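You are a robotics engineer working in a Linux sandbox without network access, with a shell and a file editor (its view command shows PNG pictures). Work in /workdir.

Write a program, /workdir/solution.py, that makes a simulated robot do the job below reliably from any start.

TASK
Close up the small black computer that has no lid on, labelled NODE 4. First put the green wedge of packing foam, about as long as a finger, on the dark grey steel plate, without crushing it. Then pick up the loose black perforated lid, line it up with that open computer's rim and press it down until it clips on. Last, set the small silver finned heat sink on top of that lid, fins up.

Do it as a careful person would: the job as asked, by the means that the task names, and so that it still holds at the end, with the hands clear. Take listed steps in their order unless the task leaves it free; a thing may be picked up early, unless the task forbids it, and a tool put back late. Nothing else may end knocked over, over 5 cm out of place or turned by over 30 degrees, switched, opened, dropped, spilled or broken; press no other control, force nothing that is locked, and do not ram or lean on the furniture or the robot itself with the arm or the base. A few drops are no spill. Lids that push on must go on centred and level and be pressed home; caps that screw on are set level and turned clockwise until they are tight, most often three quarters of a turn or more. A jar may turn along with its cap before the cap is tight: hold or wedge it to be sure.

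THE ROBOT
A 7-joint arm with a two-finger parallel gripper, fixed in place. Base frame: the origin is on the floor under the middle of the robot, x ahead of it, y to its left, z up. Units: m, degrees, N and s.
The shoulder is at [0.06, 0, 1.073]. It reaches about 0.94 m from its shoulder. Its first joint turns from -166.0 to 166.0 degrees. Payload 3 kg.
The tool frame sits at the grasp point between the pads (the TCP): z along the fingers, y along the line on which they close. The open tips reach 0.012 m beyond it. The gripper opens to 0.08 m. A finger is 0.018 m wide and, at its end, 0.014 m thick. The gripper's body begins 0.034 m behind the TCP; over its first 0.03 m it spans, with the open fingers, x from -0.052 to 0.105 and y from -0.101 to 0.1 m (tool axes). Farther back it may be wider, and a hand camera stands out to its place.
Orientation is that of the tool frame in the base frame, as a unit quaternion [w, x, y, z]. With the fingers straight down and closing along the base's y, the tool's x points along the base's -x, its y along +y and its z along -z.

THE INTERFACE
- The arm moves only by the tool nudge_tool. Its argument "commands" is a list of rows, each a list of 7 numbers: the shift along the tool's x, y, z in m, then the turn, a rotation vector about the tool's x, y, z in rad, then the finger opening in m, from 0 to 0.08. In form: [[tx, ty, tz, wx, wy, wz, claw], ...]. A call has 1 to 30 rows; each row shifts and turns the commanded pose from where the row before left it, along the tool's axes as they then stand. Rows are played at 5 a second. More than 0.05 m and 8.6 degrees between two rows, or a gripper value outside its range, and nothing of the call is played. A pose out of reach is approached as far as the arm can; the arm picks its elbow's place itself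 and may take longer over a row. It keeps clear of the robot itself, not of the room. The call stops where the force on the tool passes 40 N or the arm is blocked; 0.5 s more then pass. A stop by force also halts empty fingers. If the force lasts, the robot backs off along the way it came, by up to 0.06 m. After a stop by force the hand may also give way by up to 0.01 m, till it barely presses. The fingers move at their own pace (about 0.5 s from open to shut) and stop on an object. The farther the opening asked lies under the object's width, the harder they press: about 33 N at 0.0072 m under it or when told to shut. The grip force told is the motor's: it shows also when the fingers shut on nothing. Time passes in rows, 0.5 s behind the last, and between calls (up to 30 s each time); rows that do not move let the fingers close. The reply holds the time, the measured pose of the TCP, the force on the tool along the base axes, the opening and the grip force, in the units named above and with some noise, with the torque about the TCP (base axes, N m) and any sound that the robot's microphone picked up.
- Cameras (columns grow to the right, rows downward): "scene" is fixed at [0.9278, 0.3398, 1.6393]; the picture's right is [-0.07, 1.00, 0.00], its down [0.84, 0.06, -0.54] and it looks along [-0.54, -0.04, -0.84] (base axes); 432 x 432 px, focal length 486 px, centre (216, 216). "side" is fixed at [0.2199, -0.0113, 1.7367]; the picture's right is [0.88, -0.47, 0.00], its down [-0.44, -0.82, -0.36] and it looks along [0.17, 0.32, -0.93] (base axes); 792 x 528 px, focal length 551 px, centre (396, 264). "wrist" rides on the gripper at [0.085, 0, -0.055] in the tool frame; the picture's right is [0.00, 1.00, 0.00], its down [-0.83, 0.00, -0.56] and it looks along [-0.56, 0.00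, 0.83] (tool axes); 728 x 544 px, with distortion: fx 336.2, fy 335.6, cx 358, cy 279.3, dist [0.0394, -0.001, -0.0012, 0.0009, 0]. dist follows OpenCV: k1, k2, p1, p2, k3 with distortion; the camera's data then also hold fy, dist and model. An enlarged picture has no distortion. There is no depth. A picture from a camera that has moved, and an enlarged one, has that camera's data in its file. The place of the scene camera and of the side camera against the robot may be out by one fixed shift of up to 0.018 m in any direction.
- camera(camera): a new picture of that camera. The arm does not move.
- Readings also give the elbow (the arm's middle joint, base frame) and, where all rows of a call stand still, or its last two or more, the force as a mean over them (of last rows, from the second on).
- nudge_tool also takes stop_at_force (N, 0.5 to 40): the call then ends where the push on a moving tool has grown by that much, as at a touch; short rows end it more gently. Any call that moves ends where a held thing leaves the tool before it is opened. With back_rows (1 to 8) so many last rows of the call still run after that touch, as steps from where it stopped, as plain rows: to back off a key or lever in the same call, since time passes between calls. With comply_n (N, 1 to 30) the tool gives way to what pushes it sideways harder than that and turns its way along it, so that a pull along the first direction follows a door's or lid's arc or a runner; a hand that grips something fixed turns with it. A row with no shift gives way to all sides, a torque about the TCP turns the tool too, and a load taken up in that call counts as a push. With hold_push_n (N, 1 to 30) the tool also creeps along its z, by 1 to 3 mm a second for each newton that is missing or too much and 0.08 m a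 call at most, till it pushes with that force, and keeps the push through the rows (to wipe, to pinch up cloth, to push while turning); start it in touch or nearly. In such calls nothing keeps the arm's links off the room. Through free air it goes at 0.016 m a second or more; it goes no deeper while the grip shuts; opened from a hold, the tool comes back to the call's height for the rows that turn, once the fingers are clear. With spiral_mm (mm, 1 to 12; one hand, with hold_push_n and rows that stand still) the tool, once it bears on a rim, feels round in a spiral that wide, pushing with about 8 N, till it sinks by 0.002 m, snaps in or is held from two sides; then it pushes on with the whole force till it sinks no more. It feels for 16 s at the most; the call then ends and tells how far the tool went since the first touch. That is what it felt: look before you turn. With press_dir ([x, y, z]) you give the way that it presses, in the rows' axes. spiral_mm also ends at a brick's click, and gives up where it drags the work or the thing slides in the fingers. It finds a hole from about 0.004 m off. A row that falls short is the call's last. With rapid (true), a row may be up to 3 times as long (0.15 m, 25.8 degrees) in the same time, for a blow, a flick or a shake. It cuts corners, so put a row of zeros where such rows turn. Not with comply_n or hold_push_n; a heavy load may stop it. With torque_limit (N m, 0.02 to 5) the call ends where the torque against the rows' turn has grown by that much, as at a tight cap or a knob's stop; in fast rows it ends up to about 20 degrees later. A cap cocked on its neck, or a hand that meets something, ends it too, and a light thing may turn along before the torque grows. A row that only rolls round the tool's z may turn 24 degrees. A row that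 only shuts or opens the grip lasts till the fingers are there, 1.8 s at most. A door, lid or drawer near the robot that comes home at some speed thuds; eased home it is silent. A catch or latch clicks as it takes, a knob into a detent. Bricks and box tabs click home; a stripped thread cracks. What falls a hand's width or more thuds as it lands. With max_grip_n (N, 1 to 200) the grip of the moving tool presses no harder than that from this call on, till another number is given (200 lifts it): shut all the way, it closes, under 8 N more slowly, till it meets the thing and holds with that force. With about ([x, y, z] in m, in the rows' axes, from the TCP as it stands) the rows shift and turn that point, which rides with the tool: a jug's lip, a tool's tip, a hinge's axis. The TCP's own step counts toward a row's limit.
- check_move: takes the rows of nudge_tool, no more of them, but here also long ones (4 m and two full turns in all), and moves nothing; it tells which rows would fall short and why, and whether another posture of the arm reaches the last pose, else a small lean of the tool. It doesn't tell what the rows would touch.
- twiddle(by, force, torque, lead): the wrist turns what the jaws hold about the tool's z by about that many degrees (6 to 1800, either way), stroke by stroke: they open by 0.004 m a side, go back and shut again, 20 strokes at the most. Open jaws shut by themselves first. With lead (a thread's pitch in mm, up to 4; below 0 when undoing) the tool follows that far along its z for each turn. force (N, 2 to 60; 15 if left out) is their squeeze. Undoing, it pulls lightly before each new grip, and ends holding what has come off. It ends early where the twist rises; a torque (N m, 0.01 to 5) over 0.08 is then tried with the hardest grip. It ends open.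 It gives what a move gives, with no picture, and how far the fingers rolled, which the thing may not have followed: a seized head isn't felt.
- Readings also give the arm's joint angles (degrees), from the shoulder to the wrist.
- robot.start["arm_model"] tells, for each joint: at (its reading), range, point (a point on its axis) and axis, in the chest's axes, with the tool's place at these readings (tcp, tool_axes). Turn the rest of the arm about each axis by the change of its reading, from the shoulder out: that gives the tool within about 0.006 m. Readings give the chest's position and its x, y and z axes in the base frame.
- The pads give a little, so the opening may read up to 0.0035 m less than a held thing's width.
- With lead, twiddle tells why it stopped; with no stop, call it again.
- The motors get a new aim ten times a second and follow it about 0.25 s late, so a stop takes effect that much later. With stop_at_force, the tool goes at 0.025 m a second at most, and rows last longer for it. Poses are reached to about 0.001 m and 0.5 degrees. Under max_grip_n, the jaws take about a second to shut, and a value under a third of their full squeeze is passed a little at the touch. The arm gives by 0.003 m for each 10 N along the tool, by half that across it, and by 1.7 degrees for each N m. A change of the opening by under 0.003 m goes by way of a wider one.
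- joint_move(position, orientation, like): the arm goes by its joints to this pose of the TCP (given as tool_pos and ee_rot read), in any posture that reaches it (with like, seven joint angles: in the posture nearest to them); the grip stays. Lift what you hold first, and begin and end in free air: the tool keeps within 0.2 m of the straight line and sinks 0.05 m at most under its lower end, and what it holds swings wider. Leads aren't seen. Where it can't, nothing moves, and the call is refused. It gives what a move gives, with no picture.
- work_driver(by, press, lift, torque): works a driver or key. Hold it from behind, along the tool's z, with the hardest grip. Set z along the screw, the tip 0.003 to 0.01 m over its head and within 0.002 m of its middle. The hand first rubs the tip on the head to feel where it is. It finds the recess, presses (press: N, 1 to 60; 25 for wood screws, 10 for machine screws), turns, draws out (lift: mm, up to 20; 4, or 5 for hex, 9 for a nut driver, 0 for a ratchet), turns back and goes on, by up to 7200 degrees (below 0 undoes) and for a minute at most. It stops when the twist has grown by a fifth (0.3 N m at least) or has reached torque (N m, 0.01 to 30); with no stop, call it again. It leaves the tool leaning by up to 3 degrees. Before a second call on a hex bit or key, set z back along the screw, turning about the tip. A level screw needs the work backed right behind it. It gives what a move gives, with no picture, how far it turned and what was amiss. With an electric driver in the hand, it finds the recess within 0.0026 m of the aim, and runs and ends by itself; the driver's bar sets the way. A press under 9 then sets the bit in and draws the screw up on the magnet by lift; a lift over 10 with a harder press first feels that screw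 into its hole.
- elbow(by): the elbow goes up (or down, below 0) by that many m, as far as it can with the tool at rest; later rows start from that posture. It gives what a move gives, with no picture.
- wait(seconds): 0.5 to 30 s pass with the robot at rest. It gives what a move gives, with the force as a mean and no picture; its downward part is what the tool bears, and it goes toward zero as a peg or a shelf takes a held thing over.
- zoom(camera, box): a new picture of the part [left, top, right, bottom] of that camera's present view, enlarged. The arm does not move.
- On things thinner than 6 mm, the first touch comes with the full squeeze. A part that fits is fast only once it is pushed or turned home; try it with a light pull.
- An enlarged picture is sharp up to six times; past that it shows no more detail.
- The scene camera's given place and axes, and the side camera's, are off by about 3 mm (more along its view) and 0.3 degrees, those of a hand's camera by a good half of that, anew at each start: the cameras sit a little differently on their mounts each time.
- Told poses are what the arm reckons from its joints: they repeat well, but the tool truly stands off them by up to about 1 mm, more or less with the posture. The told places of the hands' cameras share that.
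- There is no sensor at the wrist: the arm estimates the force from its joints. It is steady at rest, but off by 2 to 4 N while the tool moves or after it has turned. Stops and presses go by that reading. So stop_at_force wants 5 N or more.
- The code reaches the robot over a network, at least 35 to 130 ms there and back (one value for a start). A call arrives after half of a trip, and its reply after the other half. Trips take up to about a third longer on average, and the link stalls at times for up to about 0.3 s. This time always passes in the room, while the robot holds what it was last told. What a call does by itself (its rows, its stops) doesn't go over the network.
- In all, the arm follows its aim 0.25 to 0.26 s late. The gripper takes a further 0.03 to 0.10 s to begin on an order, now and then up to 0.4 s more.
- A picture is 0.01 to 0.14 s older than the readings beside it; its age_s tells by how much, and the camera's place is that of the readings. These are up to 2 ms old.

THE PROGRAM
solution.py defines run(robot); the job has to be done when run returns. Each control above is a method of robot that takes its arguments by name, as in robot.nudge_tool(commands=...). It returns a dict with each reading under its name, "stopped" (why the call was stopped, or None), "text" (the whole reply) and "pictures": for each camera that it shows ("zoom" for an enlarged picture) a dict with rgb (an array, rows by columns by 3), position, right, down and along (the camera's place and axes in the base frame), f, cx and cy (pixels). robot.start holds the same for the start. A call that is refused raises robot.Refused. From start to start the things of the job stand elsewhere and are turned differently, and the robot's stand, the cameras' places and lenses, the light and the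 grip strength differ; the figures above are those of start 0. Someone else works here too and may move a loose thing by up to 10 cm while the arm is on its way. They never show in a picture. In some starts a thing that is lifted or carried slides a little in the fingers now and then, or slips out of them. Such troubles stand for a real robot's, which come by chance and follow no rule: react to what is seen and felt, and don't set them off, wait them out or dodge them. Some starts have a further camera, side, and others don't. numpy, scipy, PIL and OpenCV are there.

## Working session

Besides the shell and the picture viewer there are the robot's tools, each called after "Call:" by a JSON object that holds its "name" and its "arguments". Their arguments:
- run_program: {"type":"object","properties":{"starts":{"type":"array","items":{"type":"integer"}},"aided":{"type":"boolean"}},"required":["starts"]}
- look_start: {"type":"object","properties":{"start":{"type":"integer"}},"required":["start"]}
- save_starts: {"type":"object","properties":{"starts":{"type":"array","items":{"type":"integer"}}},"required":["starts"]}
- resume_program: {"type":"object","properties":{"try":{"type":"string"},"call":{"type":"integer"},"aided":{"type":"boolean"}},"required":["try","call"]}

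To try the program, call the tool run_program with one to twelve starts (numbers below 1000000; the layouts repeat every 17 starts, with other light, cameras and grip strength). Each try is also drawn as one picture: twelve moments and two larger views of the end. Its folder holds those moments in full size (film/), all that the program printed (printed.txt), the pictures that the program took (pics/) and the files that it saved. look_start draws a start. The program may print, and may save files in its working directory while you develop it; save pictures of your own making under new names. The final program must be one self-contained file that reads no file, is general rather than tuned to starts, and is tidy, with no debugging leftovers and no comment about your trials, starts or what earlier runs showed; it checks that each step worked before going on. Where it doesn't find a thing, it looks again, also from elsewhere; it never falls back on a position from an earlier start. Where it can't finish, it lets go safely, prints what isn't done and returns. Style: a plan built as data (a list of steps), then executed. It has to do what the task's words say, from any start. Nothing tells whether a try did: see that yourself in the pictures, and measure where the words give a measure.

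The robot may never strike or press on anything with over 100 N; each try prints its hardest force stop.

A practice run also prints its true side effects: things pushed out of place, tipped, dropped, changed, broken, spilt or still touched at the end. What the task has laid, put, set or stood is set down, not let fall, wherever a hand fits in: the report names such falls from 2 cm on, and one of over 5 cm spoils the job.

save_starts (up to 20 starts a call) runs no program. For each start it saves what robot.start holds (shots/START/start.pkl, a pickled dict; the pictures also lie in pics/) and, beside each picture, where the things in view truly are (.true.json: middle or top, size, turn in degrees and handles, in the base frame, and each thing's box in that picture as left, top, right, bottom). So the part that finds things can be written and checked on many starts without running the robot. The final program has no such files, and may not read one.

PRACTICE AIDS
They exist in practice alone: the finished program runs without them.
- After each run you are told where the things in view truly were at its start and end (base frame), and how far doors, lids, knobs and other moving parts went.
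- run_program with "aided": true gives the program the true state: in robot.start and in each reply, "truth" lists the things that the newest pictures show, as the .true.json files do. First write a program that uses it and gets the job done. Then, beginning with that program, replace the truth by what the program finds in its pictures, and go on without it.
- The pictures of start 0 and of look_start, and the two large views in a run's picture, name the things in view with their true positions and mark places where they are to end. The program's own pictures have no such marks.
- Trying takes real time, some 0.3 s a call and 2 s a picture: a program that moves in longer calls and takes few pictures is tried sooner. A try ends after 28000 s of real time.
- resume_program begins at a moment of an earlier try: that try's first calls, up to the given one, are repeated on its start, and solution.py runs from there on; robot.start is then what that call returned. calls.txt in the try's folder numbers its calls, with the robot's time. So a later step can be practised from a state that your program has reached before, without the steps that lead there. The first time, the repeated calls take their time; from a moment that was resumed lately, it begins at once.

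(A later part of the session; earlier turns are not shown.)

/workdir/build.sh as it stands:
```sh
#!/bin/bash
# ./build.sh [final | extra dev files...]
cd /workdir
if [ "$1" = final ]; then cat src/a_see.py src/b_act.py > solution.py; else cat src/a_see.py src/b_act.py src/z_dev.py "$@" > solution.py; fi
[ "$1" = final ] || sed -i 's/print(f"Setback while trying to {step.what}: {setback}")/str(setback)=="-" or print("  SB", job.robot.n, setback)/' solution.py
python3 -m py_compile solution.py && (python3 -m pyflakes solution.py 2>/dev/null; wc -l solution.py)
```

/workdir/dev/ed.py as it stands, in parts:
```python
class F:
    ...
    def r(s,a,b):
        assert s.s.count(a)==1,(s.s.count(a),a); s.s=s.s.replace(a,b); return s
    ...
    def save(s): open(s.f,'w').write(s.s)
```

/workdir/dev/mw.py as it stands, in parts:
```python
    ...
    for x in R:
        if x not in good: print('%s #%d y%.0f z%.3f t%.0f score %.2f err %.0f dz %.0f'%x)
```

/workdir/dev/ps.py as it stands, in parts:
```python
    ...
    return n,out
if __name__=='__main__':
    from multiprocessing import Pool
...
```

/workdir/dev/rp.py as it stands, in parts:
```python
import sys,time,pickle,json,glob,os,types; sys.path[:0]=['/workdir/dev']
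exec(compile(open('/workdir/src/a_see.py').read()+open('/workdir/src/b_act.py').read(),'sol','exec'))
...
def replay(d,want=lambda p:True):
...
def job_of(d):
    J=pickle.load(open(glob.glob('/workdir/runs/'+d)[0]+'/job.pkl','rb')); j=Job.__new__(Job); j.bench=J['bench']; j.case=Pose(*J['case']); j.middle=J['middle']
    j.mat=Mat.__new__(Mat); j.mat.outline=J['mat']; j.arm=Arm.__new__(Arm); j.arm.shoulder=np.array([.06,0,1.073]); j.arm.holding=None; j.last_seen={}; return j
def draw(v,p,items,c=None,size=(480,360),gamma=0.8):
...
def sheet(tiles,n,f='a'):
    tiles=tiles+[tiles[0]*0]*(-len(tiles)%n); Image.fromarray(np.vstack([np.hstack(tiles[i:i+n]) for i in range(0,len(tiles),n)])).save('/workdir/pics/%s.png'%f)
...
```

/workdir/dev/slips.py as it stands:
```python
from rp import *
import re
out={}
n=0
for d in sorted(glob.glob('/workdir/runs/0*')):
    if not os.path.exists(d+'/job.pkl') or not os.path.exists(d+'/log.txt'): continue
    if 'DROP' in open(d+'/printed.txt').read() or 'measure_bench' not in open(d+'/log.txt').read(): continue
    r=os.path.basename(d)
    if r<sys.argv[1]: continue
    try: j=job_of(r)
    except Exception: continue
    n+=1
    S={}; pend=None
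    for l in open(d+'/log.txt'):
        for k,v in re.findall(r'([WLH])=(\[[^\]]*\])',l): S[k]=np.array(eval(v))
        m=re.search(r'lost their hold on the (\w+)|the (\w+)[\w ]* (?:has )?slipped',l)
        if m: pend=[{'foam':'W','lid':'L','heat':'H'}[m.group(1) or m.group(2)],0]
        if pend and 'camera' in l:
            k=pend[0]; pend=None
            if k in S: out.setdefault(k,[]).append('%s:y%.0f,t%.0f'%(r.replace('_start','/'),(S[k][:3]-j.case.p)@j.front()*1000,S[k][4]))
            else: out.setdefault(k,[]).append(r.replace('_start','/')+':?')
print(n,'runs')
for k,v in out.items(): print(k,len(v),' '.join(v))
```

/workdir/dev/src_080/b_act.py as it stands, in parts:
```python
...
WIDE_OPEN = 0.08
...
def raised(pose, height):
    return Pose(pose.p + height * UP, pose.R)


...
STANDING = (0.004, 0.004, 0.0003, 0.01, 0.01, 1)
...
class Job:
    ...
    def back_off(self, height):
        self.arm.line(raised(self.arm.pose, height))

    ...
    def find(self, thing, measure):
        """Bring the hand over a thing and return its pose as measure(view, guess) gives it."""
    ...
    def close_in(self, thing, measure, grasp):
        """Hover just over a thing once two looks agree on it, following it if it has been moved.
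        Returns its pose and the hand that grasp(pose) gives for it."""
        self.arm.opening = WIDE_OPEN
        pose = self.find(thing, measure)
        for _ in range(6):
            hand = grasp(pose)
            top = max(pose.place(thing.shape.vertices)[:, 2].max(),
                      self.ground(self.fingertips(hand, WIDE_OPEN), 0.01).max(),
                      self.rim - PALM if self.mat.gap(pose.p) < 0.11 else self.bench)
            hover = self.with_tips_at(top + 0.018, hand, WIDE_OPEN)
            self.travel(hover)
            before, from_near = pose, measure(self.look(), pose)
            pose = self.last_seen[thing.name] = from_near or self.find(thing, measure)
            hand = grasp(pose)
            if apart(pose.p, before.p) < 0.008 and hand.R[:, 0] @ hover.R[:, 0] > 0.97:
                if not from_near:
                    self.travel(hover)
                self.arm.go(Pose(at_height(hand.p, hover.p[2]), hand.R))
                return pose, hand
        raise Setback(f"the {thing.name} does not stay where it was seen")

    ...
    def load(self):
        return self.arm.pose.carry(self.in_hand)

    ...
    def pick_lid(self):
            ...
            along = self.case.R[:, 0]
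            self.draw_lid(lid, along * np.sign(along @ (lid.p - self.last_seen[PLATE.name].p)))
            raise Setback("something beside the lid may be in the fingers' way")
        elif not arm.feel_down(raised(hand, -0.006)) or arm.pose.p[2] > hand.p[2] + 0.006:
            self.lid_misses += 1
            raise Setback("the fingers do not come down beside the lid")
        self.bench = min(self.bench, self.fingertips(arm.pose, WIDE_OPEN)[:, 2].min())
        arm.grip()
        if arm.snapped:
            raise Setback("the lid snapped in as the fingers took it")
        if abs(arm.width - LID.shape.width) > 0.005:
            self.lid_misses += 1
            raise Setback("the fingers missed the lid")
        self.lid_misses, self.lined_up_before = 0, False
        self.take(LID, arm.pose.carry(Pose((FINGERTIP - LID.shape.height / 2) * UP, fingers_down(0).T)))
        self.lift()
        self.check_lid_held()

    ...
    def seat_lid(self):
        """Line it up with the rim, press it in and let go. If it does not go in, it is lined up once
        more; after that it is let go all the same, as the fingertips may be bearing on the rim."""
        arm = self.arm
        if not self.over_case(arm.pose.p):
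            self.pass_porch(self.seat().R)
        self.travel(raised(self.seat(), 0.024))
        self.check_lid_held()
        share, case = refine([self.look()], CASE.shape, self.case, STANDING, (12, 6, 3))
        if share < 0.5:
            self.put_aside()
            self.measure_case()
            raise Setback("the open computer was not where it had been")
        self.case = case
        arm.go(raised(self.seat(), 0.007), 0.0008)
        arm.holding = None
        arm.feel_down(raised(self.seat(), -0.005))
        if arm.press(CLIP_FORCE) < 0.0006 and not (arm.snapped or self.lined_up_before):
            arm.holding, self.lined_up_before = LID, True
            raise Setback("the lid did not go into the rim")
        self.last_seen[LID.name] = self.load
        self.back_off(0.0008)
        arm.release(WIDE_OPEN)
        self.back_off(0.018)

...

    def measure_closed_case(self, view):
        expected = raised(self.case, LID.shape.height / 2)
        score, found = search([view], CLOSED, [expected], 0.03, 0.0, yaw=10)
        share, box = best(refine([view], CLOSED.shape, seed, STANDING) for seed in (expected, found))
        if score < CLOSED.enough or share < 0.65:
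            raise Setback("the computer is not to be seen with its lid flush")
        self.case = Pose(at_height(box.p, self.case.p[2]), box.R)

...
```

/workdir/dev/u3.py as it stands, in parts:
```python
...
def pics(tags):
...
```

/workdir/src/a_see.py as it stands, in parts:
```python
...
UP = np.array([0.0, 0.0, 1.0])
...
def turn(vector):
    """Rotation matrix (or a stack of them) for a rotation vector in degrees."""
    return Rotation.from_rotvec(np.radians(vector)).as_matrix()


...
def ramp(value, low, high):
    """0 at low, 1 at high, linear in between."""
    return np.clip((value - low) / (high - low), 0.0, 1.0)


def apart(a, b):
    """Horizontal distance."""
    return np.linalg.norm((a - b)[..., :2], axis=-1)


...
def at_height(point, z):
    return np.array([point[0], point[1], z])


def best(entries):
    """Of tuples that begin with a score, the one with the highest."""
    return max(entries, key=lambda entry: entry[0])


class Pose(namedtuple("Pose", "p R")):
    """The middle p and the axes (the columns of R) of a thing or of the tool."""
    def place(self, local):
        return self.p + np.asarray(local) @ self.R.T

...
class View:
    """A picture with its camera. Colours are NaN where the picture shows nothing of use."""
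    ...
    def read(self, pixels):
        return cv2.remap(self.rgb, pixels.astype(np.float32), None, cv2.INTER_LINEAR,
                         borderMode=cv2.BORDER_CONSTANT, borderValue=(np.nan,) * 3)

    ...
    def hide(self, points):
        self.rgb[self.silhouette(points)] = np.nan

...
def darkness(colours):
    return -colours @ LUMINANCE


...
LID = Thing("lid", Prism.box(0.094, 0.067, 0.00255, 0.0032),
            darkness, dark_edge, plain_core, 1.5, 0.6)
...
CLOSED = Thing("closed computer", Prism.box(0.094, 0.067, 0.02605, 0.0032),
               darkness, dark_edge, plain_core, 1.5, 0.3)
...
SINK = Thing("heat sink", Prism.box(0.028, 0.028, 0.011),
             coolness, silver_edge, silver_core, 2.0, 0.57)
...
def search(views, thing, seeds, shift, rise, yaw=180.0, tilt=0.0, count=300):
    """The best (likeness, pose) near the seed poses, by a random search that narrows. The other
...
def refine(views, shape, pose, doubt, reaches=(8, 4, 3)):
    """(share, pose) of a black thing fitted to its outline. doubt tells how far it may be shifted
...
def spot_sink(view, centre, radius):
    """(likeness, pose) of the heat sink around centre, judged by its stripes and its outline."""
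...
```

```bash
cd /workdir && cat > /tmp/a.py <<'E'
import sys; sys.path.insert(0,'/workdir/dev')
from rp import *
j=job_of('081_start805'); T=[]
for p,v in replay('081_start805',lambda p:p['n'] in (72,74,76,82,84,90)):
    H=p['S']['H']; tr=Pose(H[:3]+[0,0,.0005],turn(H[3]*UP))
    s,q=spot_sink(v,at_height(tr.p,j.bench+.0055),0.13); print(p['n'],s,(q.p-tr.p)*1000)
    im=draw(v,p,[(SINK,q)],tr.p,(200,200)); T.append(cv2.resize(im,None,fx=2,fy=2,interpolation=cv2.INTER_CUBIC))
sheet(T,3)
E
python3 /tmp/a.py
```

```text
72 0.8176063418388366 [ 1.54  0.36 -0.5 ]
74 0.6476662417252859 [-4.57  5.67 -0.5 ]
76 0.7461428801218668 [ 2.52  1.73 -0.5 ]
82 0.6569848855336508 [-4.4   5.53 -0.5 ]
84 0.779383619626363 [ 1.53  1.4  -0.5 ]
90 0.6522852798302968 [-4.39  5.8  -0.5 ]
```

View /workdir/pics/a.png

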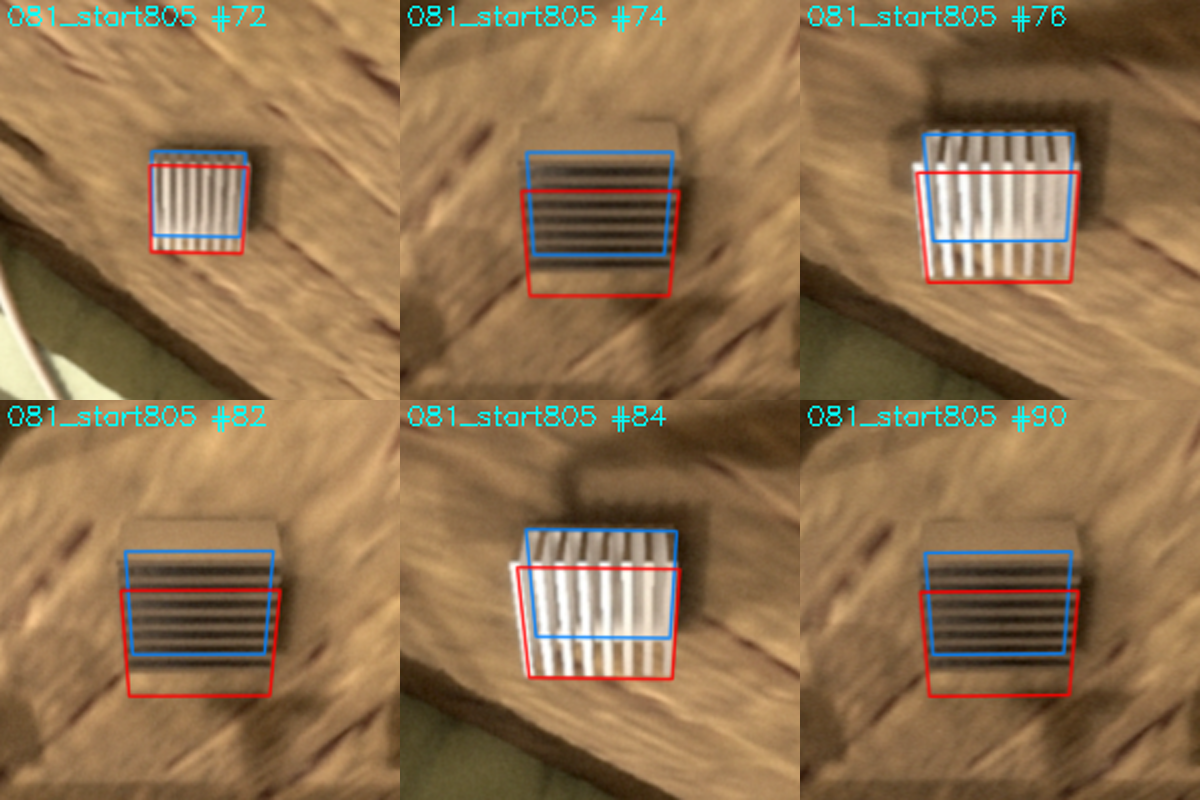

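```bash
cd /workdir/dev && python3 - <<'E'
from ed import F
F('b_act.py').r('''        Returns its pose and the hand that grasp(pose) gives for it."""
        self.arm.opening = WIDE_OPEN
        pose = self.find(thing, measure)
        for _ in range(6):
            hand = grasp(pose)
''','''        Returns its pose and the hand that grasp(pose) gives for it. While the thing lies as it did,
        only the first close look may change the way round in which it is taken."""
        self.arm.opening = WIDE_OPEN
        pose = self.find(thing, measure)
        hand = grasp(pose)
        for look in range(6):
''').r('''            hand = grasp(pose)
            if apart(pose.p, before.p) < 0.008 and hand.R[:, 0] @ hover.R[:, 0] > 0.97:
''','''            shift, planned, hand = apart(pose.p, before.p), hand, grasp(pose)
            if hand.R[:, 0] @ planned.R[:, 0] < 0.97:
                if look == 0 or shift > 0.015 or abs(pose.R[:, 0] @ before.R[:, 0]) < 0.98:
                    continue
                hand = Pose(at_height(hand.p, planned.p[2]), planned.R)
            if shift < 0.008:
''').r('''        self.back_off(0.0008)
''','''        if arm.snapped:
            self.back_off(0.0008)
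''').save()
E
cd /workdir
./build.sh; cut -c1-100 runs/080_start810/calls.txt | sed -n 95,117p; ls runs/080_start810/pics | grep png | tail -6; ls runs/080_start804/pics | grep png | tr '\n' ' '
```

```text
1612 solution.py
95 114.8 s camera
96 116.2 s nudge_tool
97 117.3 s nudge_tool
98 119.1 s nudge_tool
99 122.4 s nudge_tool
100 123.4 s nudge_tool
101 124.5 s nudge_tool
102 126.1 s nudge_tool
103 128.0 s nudge_tool
104 130.2 s nudge_tool
105 130.2 s camera
106 131.3 s nudge_tool
107 132.1 s nudge_tool
108 132.8 s nudge_tool
109 133.8 s nudge_tool
110 134.8 s nudge_tool
111 134.8 s camera
112 136.0 s nudge_tool
113 139.9 s nudge_tool
114 141.0 s nudge_tool
115 142.6 s nudge_tool
116 142.6 s camera
117 146.3 s nudge_tool
106_zoom.png
109_wrist.png
111_wrist.png
124_wrist.png
130_wrist.png
136_wrist.png
000_scene.png 000_side.png 000_wrist.png 002_wrist.png 004_wrist.png 005_scene.png 007_wrist.png 010_wrist.png 012_wrist.png 013_scene.png 016_wrist.png 019_wrist.png 021_wrist.png 042_wrist.png 044_wrist.png 046_wrist.png 049_wrist.png 061_wrist.png 064_wrist.png 066_wrist.png 079_wrist.png 086_wrist.png 091_wrist.png 093_wrist.png 094_scene.png 096_wrist.png 098_wrist.png 101_wrist.png 113_wrist.png 121_wrist.png 122_scene.png 124_wrist.png 126_wrist.png 134_wrist.png 138_wrist.png 139_wrist.png 156_wrist.png 157_scene.png 158_zoom.png 160_wrist.png 162_wrist.png 174_wrist.png 179_wrist.png 
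```

```bash
cd /workdir && python3 - <<'E'
from PIL import Image, ImageDraw
fs=['080_start810/pics/124_wrist','080_start810/pics/130_wrist']+['080_start804/pics/%s_wrist'%n for n in ('042','046','064','079','086','091','113')]
W=Image.new('RGB',(3*485,3*362))
for i,f in enumerate(fs):
    im=Image.open('runs/%s.png'%f).convert('RGB').resize((485,362)); ImageDraw.Draw(im).text((3,3),f,fill=(0,255,255)); W.paste(im,(i%3*485,i//3*362))
W.save('pics/a.png')
E
```

```text
(no output)
```

View /workdir/pics/a.png

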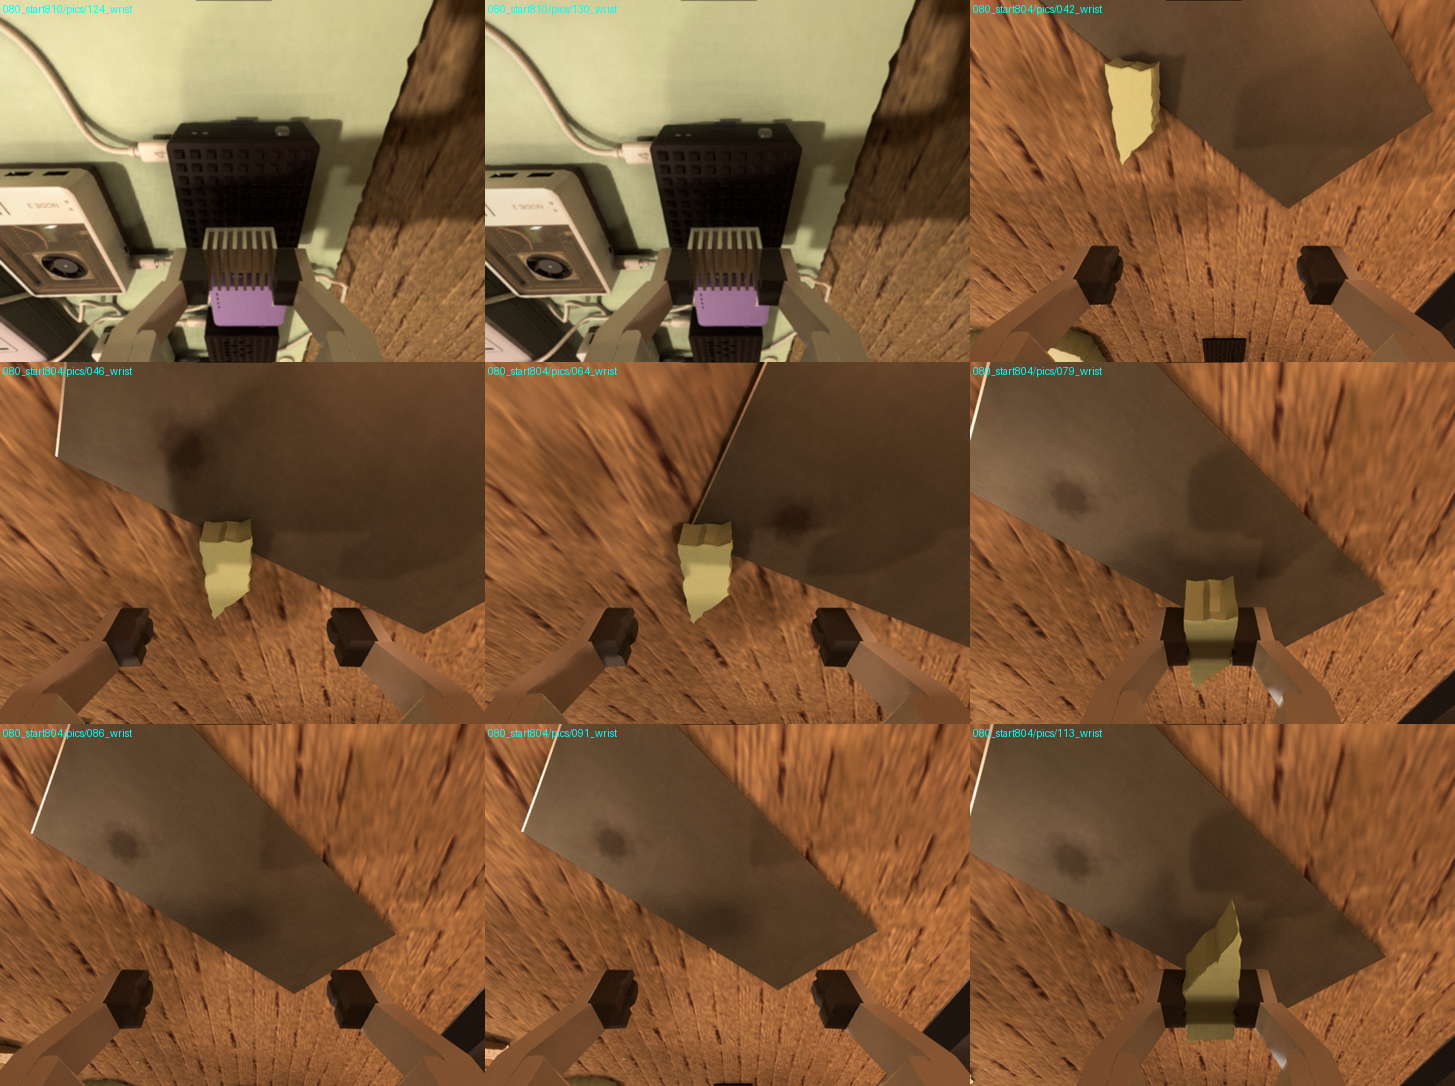

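```bash
cd /workdir && python3 - <<'E'
import glob,re
for sec in ('check_lid','set_sink_down'):
    R=[]
    for f in sorted(glob.glob('runs/0[4-8]*/log.txt')):
        t=open(f).read()
        for part in t.split('== ')[1:]:
            if part.startswith(sec):
                s=re.findall(r'search closed computer -> \[([0-9.]+)',part); r=re.findall(r'refine -> \[([0-9.]+)',part)
                if s and r: R.append((max(map(float,r[:2])),float(s[0]),f[5:-8]))
    R.sort(); print(sec,len(R),R[:12],'median',R[len(R)//2]); print(sorted(r[1] for r in R)[:8])
E
sed -n 55,82p runs/080_start804/calls.txt | tr '\n' ';'; python3 dev/slips.py 2>/dev/null | tail -40
```

```text
check_lid 99 [(0.75, 0.8713, '043_start209'), (0.7593, 0.6015, '074_start724'), (0.7685, 0.3425, '043_start206'), (0.7685, 0.4647, '074_start729'), (0.7685, 0.5624, '043_start202'), (0.7685, 0.7224, '074_start728'), (0.7778, 0.346, '081_start810'), (0.7778, 0.5712, '052_start503'), (0.7963, 0.6875, '074_start727'), (0.8056, 0.6528, '042_start103'), (0.8056, 0.7839, '079_start735'), (0.8148, 0.465, '052_start510')] median (0.8611, 0.6887, '065_start623')
[0.3425, 0.346, 0.4446, 0.4647, 0.465, 0.5262, 0.5372, 0.5423]
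set_sink_down 74 [(0.5397, 0.4602, '052_start505'), (0.7826, 0.4927, '079_start735'), (0.7826, 0.5385, '043_start209'), (0.7971, 0.5012, '046_start406'), (0.806, 0.3683, '081_start810'), (0.8116, 0.5115, '052_start510'), (0.8261, 0.4594, '043_start206'), (0.8406, 0.5184, '043_start202'), (0.8485, 0.583, '065_start624'), (0.8507, 0.491, '079_start730'), (0.8507, 0.5028, '052_start505'), (0.8955, 0.508, '079_start738')] median (0.9403, 0.5545, '053_start422')
[0.3683, 0.4363, 0.4594, 0.4602, 0.464, 0.4903, 0.491, 0.4927]
55 78.8 s nudge_tool;56 82.0 s nudge_tool;57 84.7 s nudge_tool;58 87.2 s nudge_tool;59 88.1 s nudge_tool;60 90.3 s nudge_tool;61 91.9 s nudge_tool;62 93.5 s nudge_tool;63 95.2 s nudge_tool;64 95.3 s camera;65 96.6 s nudge_tool;66 97.7 s nudge_tool;67 98.9 s nudge_tool;68 100.4 s nudge_tool;69 101.6 s nudge_tool;70 101.6 s camera;71 102.8 s nudge_tool;72 103.8 s nudge_tool;73 104.8 s nudge_tool;74 104.8 s camera;75 108.2 s nudge_tool;76 108.3 s camera;77 108.3 s camera;78 111.8 s nudge_tool;79 111.8 s camera;80 113.7 s nudge_tool;81 113.7 s camera;82 115.8 s nudge_tool;
```

```bash
cd /workdir && cat > /tmp/a.py <<'E'
import sys; sys.path.insert(0,'/workdir/dev')
from rp import *
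T=[]
def test(v,p,case):
    exp=raised(case,LID.shape.height/2)
    score,found=search([v],CLOSED,[exp],0.03,0.0,yaw=10)
    r=[refine([v],CLOSED.shape,s,STANDING) for s in (exp,found)]
    print(p['run'],p['n'],'score %.2f'%score,'found off',(found.p-exp.p)*1000,'%.1f'%(found.yaw-exp.yaw),[('%.2f'%a,(b.p-exp.p)*1000) for a,b in r])
    T.append(draw(v,p,[(CLOSED,best(r)[1])],exp.p+[0,0,0],(400,330),0.6))
for run in ('081_start810','043_start206','052_start505'):
    for p,v in replay(run,lambda p:'check_lid' in p['tag'] or 'set_sink_down' in p['tag']):
        case=Pose(*map(np.array,p['case']))
        if p['hold']: v.hide(p['tool'].place(SINK.shape.vertices*1.08+[0,0,0.009]))
        test(v,p,case)
        if run=='081_start810' and p['hold']:
            for f in ('124','130'):
                q=dict(p,file='/workdir/runs/080_start810/pics/%s_wrist.png'%f,n=int(f),run='080_810'); w=View(load(q['file']),p['tool'].R@p['lens']); w.rgb[np.isnan(v.rgb)]=np.nan
                test(w,q,Pose(case.p+[0,-0.003,0],case.R))
sheet(T,3)
E
python3 /tmp/a.py
```

```text
081_start810 65 score 0.35 found off [ 5.05 -0.46  0.  ] -0.2 [('0.78', array([-0.55,  0.  ,  0.11])), ('0.56', array([ 4.88, -0.25,  0.12]))]
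081_start810 104 score 0.37 found off [6.   0.25 0.  ] 0.7 [('0.81', array([ 0.42, -0.09,  0.21])), ('0.54', array([ 7.04, -0.35,  0.23]))]
080_810 124 score 0.40 found off [6.5  0.47 0.  ] -0.3 [('0.94', array([0.09, 0.33, 0.31])), ('0.57', array([ 7.16, -0.09,  0.32]))]
080_810 130 score 0.42 found off [1.61 0.8  0.  ] -1.0 [('0.91', array([0.31, 0.5 , 0.26])), ('0.91', array([0.29, 0.49, 0.27]))]
043_start206 112 score 0.34 found off [2.   6.13 0.  ] -0.1 [('0.78', array([ 1.52, -0.57,  0.18])), ('0.77', array([ 1.52, -0.55,  0.18]))]
043_start206 128 score 0.45 found off [-0.47  0.78  0.  ] -0.6 [('0.83', array([-0.06, -0.46,  0.  ])), ('0.83', array([-0.05, -0.47,  0.  ]))]
052_start505 118 score 0.57 found off [1.5  2.76 0.  ] 0.1 [('0.89', array([1.39, 2.43, 0.15])), ('0.89', array([1.39, 2.43, 0.15]))]
052_start505 134 score 0.47 found off [-1.27 -0.41  0.  ] 1.0 [('0.84', array([ 0.09, -0.22, -0.  ])), ('0.84', array([ 0.09, -0.23, -0.  ]))]
052_start505 140 score 0.50 found off [-0.06 -0.25  0.  ] -0.5 [('0.85', array([-0.04,  0.06,  0.18])), ('0.85', array([-0.04,  0.06,  0.18]))]
```

View /workdir/pics/a.png

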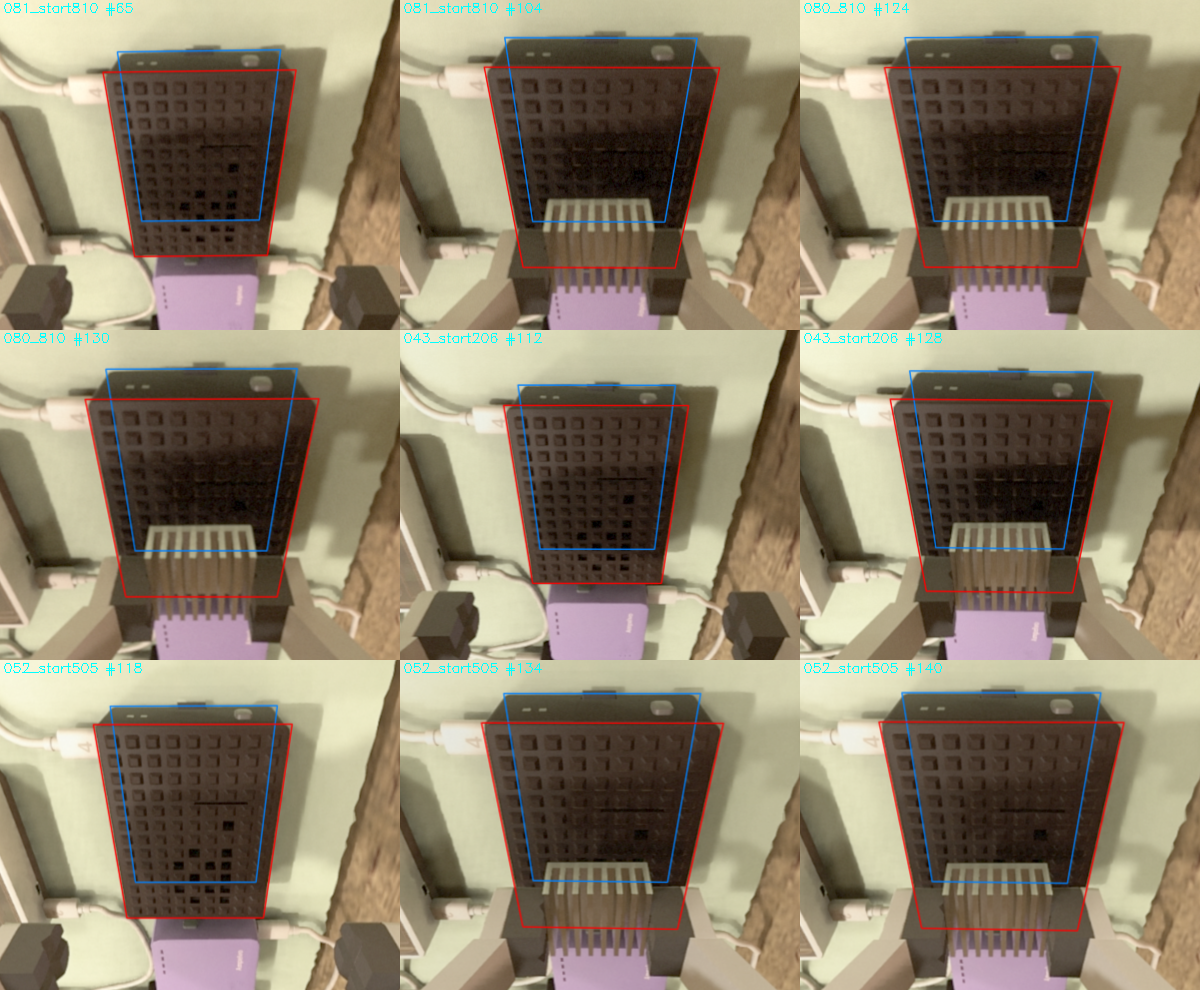

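```bash
cd /workdir && cat > dev/cc.py <<'E'
import sys; sys.path.insert(0,'/workdir/dev')
from rp import *
from multiprocessing import Pool
def black_core(core, rim): return ramp(darkness(core), -4.7, -4.1)
NEW=CLOSED._replace(core=black_core)
def one(run):
    out=[]
    try: it=list(replay(run,lambda p:'measure_closed_case' not in p['tag'] and ('check_lid' in p['tag'] or 'set_sink_down' in p['tag'])))
    except Exception as e: return out
    for p,v in it:
        if 'C' not in p['S'] or not p.get('case'): continue
        case=Pose(*map(np.array,p['case'])); tr=at_height(p['S']['C'],case.p[2])
        if p['hold']: v.hide(p['tool'].place(SINK.shape.vertices*1.08+[0,0,0.009]))
        for off in (0,0.003,-0.003,0.007,-0.007):
            exp=raised(Pose(tr+off*case.R[:,1],case.R),LID.shape.height/2); row=[]
            for th,reach in ((CLOSED,(8,4,3)),(NEW,(8,4,3)),(NEW,(24,12,6,3))):
                score,found=search([v],th,[exp],0.03,0.0,yaw=10)
                sh,b=best(refine([v],th.shape,s,STANDING,reach) for s in (exp,found))
                row.append((score,sh,apart(b.p,tr)*1000,apart(found.p,tr)*1000))
            out.append((run,p['n'],off,row))
    return out
if __name__=='__main__':
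    runs=[os.path.basename(os.path.dirname(f)) for f in sorted(glob.glob('/workdir/runs/0[4-8]*/pics.json'))]
    R=sum(Pool(8).map(one,runs),[]); A=np.array([r[3] for r in R]); print(len(R))
    for k in range(3):
        print(k,'score',np.percentile(A[:,k,0],[0,1,5,50]),'share',np.percentile(A[:,k,1],[0,1,5,50]),'err',np.percentile(A[:,k,2],[50,95,99,100]),'found err',np.percentile(A[:,k,3],[50,95,99,100]),'fails',((A[:,k,0]<.3)|(A[:,k,1]<.65)).sum())
    for i in np.argsort(A[:,2,1])[:5]: print(R[i][:3],A[i,2])
E
nproc; OMP_NUM_THREADS=1 OPENBLAS_NUM_THREADS=1 timeout 550 python3 dev/cc.py
```

```text
2
865
0 score [0.34 0.35 0.47 0.61] share [0.52 0.75 0.78 0.9 ] err [ 0.71  1.71  2.62 13.37] found err [ 0.92  2.34  5.95 15.64] fails 6
1 score [0.64 0.65 0.72 0.77] share [0.74 0.76 0.79 0.9 ] err [0.71 1.64 2.38 2.62] found err [0.81 1.66 2.27 2.5 ] fails 0
2 score [0.64 0.65 0.72 0.77] share [0.74 0.77 0.78 0.9 ] err [0.71 1.64 2.38 2.62] found err [0.81 1.66 2.27 2.5 ] fails 0
('074_start724', 67, -0.003) [0.72 0.74 1.44 1.52]
('074_start724', 67, 0.003) [0.72 0.74 1.44 1.5 ]
('074_start724', 67, -0.007) [0.72 0.74 1.43 1.51]
('074_start724', 67, 0.007) [0.72 0.74 1.45 1.49]
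('074_start724', 67, 0) [0.72 0.74 1.44 1.52]
```

```bash
cd /workdir/dev && python3 - <<'E'
from ed import F
F('a_see.py').r('''def open_core(core, rim):''','''def black_core(core, rim):
    return black_colour(core)


def open_core(core, rim):''').r('''def dark_edge(inside, outside):
    darker = darkness(inside) - darkness(outside)
    return np.tanh(np.maximum(darker - 0.1, 0) / 0.5) * ramp(darkness(inside), -4.7, -4.1)
''','''def black_colour(colours):
    return ramp(darkness(colours), -4.7, -4.1)


def dark_edge(inside, outside):
    darker = darkness(inside) - darkness(outside)
    return np.tanh(np.maximum(darker - 0.1, 0) / 0.5) * black_colour(inside)
''').r('''               darkness, dark_edge, plain_core, 1.5, 0.3)''','''               darkness, dark_edge, black_core, 1.5, 0.4)''').save()
F('b_act.py').r('share < 0.65:','share < 0.6:').save()
E
cd /workdir && ./build.sh && cat > dev/margins.py <<'E'
import glob,re,sys,collections,numpy as np
D=collections.defaultdict(list)
for f in sorted(sum([glob.glob('runs/%s/log.txt'%a) for a in sys.argv[1:]],[])):
    run=f[5:-8].replace('_start',':')
    for part in open(f).read().split('== ')[1:]:
        sec=part.split('\n')[0]
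        for look in re.split(r"\n  #(?=\d+ camera)",part)[1:]:
            n=look.split()[0]
            if 'wrist' not in look.split('\n')[0]: continue
            for name in ('lid','foam wedge','steel plate','open computer','closed computer'):
                s=re.findall(r'search %s -> \[([0-9.]+)'%name,look)
                if s: D[sec,name].append((max(map(float,s)),run+'#'+n))
            for key in ('refine','spot_sink'):
                s=re.findall(key+r' -> \[([0-9.]+)',look)
                if s: D[sec,key].append((max(map(float,s)),run+'#'+n))
            s=re.findall(r'surface_height -> \[[0-9.]+, ([0-9.]+)',look)
            if s: D[sec,'agree'].append((float(s[0]),run))
for k,v in D.items():
    v.sort(); print(*k,len(v),'med %.2f max %.2f |'%(v[len(v)//2][0],v[-1][0]),*['%.2f %s'%x for x in v[:7]])
E
python3 dev/margins.py '044*' '052*' '065*' '079*' '081*'
```

```text
1620 solution.py
measure_bench agree 49 med 0.89 max 0.98 | 0.58 065:622 0.68 079:737 0.74 081:810 0.76 065:617 0.79 079:730 0.79 052:504 0.82 079:738
measure_case open computer 98 med 0.70 max 0.79 | 0.57 052:512#7 0.58 052:506#7 0.59 044:303#7 0.60 065:621#11 0.60 079:621#11 0.60 065:618#7 0.60 052:501#7
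measure_case refine 49 med 0.73 max 0.82 | 0.66 052:510#11 0.66 052:503#11 0.67 081:810#11 0.69 044:214#11 0.69 052:506#11 0.69 065:618#11 0.70 044:303#11
pick_wedge foam wedge 130 med 0.98 max 1.00 | 0.49 065:621#28 0.53 065:621#20 0.60 065:621#16 0.60 065:621#18 0.63 065:621#22 0.76 052:506#14 0.80 044:215#17
lay_wedge steel plate 27 med 0.84 max 0.91 | 0.30 052:506#64 0.42 052:506#62 0.71 052:508#26 0.73 044:212#46 0.73 052:506#69 0.75 044:213#26 0.78 052:505#45
check_wedge foam wedge 51 med 1.00 max 1.00 | 0.93 052:505#51 0.95 052:506#95 0.95 081:810#34 0.96 044:216#33 0.97 044:303#32 0.97 079:706#52 0.97 065:624#32
check_wedge steel plate 50 med 0.90 max 1.00 | 0.62 079:730#39 0.72 065:618#60 0.76 081:805#35 0.76 052:506#95 0.78 065:622#32 0.79 065:617#32 0.79 065:619#32
pick_lid lid 126 med 0.93 max 0.97 | 0.28 079:739#88 0.31 079:706#122 0.35 079:706#55 0.49 079:706#57 0.65 044:213#55 0.68 079:706#82 0.74 079:706#108
pick_lid refine 184 med 1.00 max 1.00 | 0.36 079:739#88 0.44 079:706#55 0.63 079:706#57 0.68 079:706#122 0.81 079:739#74 0.83 044:213#55 0.85 079:706#95
seat_lid refine 100 med 0.90 max 0.97 | 0.81 081:810#50 0.82 052:510#48 0.82 079:739#103 0.84 065:618#76 0.84 065:621#110 0.84 079:730#57 0.85 052:502#48
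check_lid open computer 49 med 0.00 max 0.00 | 0.00 044:212#84 0.00 044:213#96 0.00 044:214#66 0.00 044:215#65 0.00 044:216#65 0.00 044:217#65 0.00 044:229#64
check_lid closed computer 49 med 0.73 max 0.86 | 0.35 081:810#65 0.47 052:510#64 0.54 079:621#86 0.56 079:738#82 0.57 065:619#64 0.57 052:503#64 0.57 052:505#118
check_lid refine 49 med 0.86 max 0.94 | 0.78 052:503#64 0.78 081:810#65 0.81 079:735#65 0.81 052:510#64 0.81 079:738#82 0.82 044:214#66 0.82 052:512#81
pick_sink spot_sink 258 med 0.71 max 0.88 | 0.38 079:706#179 0.42 052:509#76 0.42 044:229#124 0.42 044:215#119 0.43 044:229#118 0.43 052:504#96 0.44 044:215#123
set_sink_down closed computer 50 med 0.54 max 0.75 | 0.37 081:810#104 0.44 065:619#80 0.46 052:505#134 0.46 052:511#80 0.49 079:730#89 0.49 079:735#83 0.49 079:736#83
set_sink_down refine 50 med 0.94 max 0.97 | 0.54 052:505#134 0.78 079:735#83 0.81 081:810#104 0.81 052:510#80 0.85 065:624#86 0.85 052:505#140 0.85 079:730#89
check_sink spot_sink 49 med 0.82 max 0.86 | 0.71 079:621#108 0.72 052:502#85 0.72 044:213#265 0.73 065:621#147 0.74 065:616#105 0.74 079:706#230 0.75 079:730#94
pick_lid open computer 10 med 0.65 max 0.75 | 0.00 052:505#92 0.00 052:506#133 0.52 079:706#108 0.54 079:706#82 0.54 079:706#122 0.65 079:706#95 0.71 079:739#61
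carry_wedge steel plate 32 med 0.71 max 0.88 | 0.34 065:623#27 0.34 065:621#83 0.36 065:621#79 0.36 065:623#31 0.40 065:621#81 0.43 065:623#29 0.46 079:730#31
find_plate steel plate 13 med 0.97 max 1.00 | 0.70 079:730#15 0.83 079:738#14 0.90 079:739#18 0.97 079:702#15 0.97 079:736#14 0.97 081:805#15 0.97 079:737#14
```

```bash
cd /workdir && cat dev/slips.py; python3 dev/slips.py '0[3-8]*' 2>&1 | cut -c1-200 | tail -50; grep -h "max_grip_n': [0-9]}" runs/0*/log.txt | sed -E "s/.*(max_grip_n': [0-9.]+).*/\1/" | sort | uniq -c
```

```text
from rp import *
import re
out={}
n=0
for d in sorted(glob.glob('/workdir/runs/0*')):
    if not os.path.exists(d+'/job.pkl') or not os.path.exists(d+'/log.txt'): continue
    if 'DROP' in open(d+'/printed.txt').read() or 'measure_bench' not in open(d+'/log.txt').read(): continue
    r=os.path.basename(d)
    if r<sys.argv[1]: continue
    try: j=job_of(r)
    except Exception: continue
    n+=1
    S={}; pend=None
    for l in open(d+'/log.txt'):
        for k,v in re.findall(r'([WLH])=(\[[^\]]*\])',l): S[k]=np.array(eval(v))
        m=re.search(r'lost their hold on the (\w+)|the (\w+)[\w ]* (?:has )?slipped',l)
        if m: pend=[{'foam':'W','lid':'L','heat':'H'}[m.group(1) or m.group(2)],0]
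        if pend and 'camera' in l:
            k=pend[0]; pend=None
            if k in S: out.setdefault(k,[]).append('%s:y%.0f,t%.0f'%(r.replace('_start','/'),(S[k][:3]-j.case.p)@j.front()*1000,S[k][4]))
            else: out.setdefault(k,[]).append(r.replace('_start','/')+':?')
print(n,'runs')
for k,v in out.items(): print(k,len(v),' '.join(v))
0 runs
    275 max_grip_n': 3
```

```bash
cd /workdir && cat > dev/shots.py <<'E'
import glob,re,sys,os,numpy as np
n=0; R=[]
for f in sorted(sum([glob.glob('runs/%s/log.txt'%a) for a in sys.argv[1:]],[])):
    t=open(f).read()
    if 'DROP' in open(f[:-7]+'printed.txt').read() or 'W=' not in t: continue
    n+='measure_bench' in t
    L=t.split('\n'); W=None; held=False; pos=None
    for i,l in enumerate(L):
        m=re.search(r'(\[[-0-9., ]+\]) F .* w ([0-9.]+) ',l)
        if 'max_grip_n' in l and "': 200" not in l: held=True; k=i
        if m and held and i>k+1:
            w=float(m.group(2))
            if w>0.033: held=False
            elif w<0.008 or 'left the tool' in l or 'lost their hold' in L[i+1]:
                held=False; p=np.array(eval(m.group(1))); q=None
                for x in L[i:]:
                    mm=re.search(r'W=(\[[^\]]*\])',x)
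                    if mm: q=np.array(eval(mm.group(1)))
                    if 'max_grip_n' in x: break
                if q is not None: R.append((np.linalg.norm(p[:2]-q[:2]),'%s d%.0f z%.0f t%.0f'%(f[5:-8].replace('_start',':'),1000*np.linalg.norm(p[:2]-q[:2]),1000*(p[2]-.78),q[4])))
print(n,'runs',len(R),'slips'); print(*[r[1] for r in sorted(R)],sep=' | ')
E
python3 dev/shots.py '0[3-8]*'; grep -l "lost their hold on the foam" runs/0[4-8]*/printed.txt | tr '\n' ' '
```

```text
93 runs 16 slips
065:618 d7 z89 t78 | 065:614 d7 z47 t0 | 045:212 d9 z35 t0 | 079:621 d13 z48 t1 | 065:621 d16 z49 t0 | 052:506 d23 z34 t2 | 043:207 d26 z49 t0 | 044:212 d75 z64 t17 | 048:414 d88 z48 t0 | 052:505 d104 z74 t1 | 045:230 d107 z74 t1 | 052:506 d110 z56 t0 | 052:506 d113 z62 t1 | 035:107 d114 z61 t4 | 079:706 d131 z68 t7 | 065:621 d144 z56 t0
runs/043_start207/printed.txt runs/044_start212/printed.txt runs/045_start212/printed.txt runs/045_start230/printed.txt runs/047_start413/printed.txt runs/052_start505/printed.txt runs/052_start506/printed.txt runs/053_start422/printed.txt runs/057_start601/printed.txt runs/057_start607/printed.txt runs/057_start610/printed.txt runs/057_start611/printed.txt runs/065_start614/printed.txt runs/065_start618/printed.txt runs/065_start621/printed.txt runs/066_start706/printed.txt runs/079_start621/printed.txt runs/079_start706/printed.txt runs/080_start804/printed.txt 
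```

```bash
cd /workdir
./build.sh
```

```text
1620 solution.py
```

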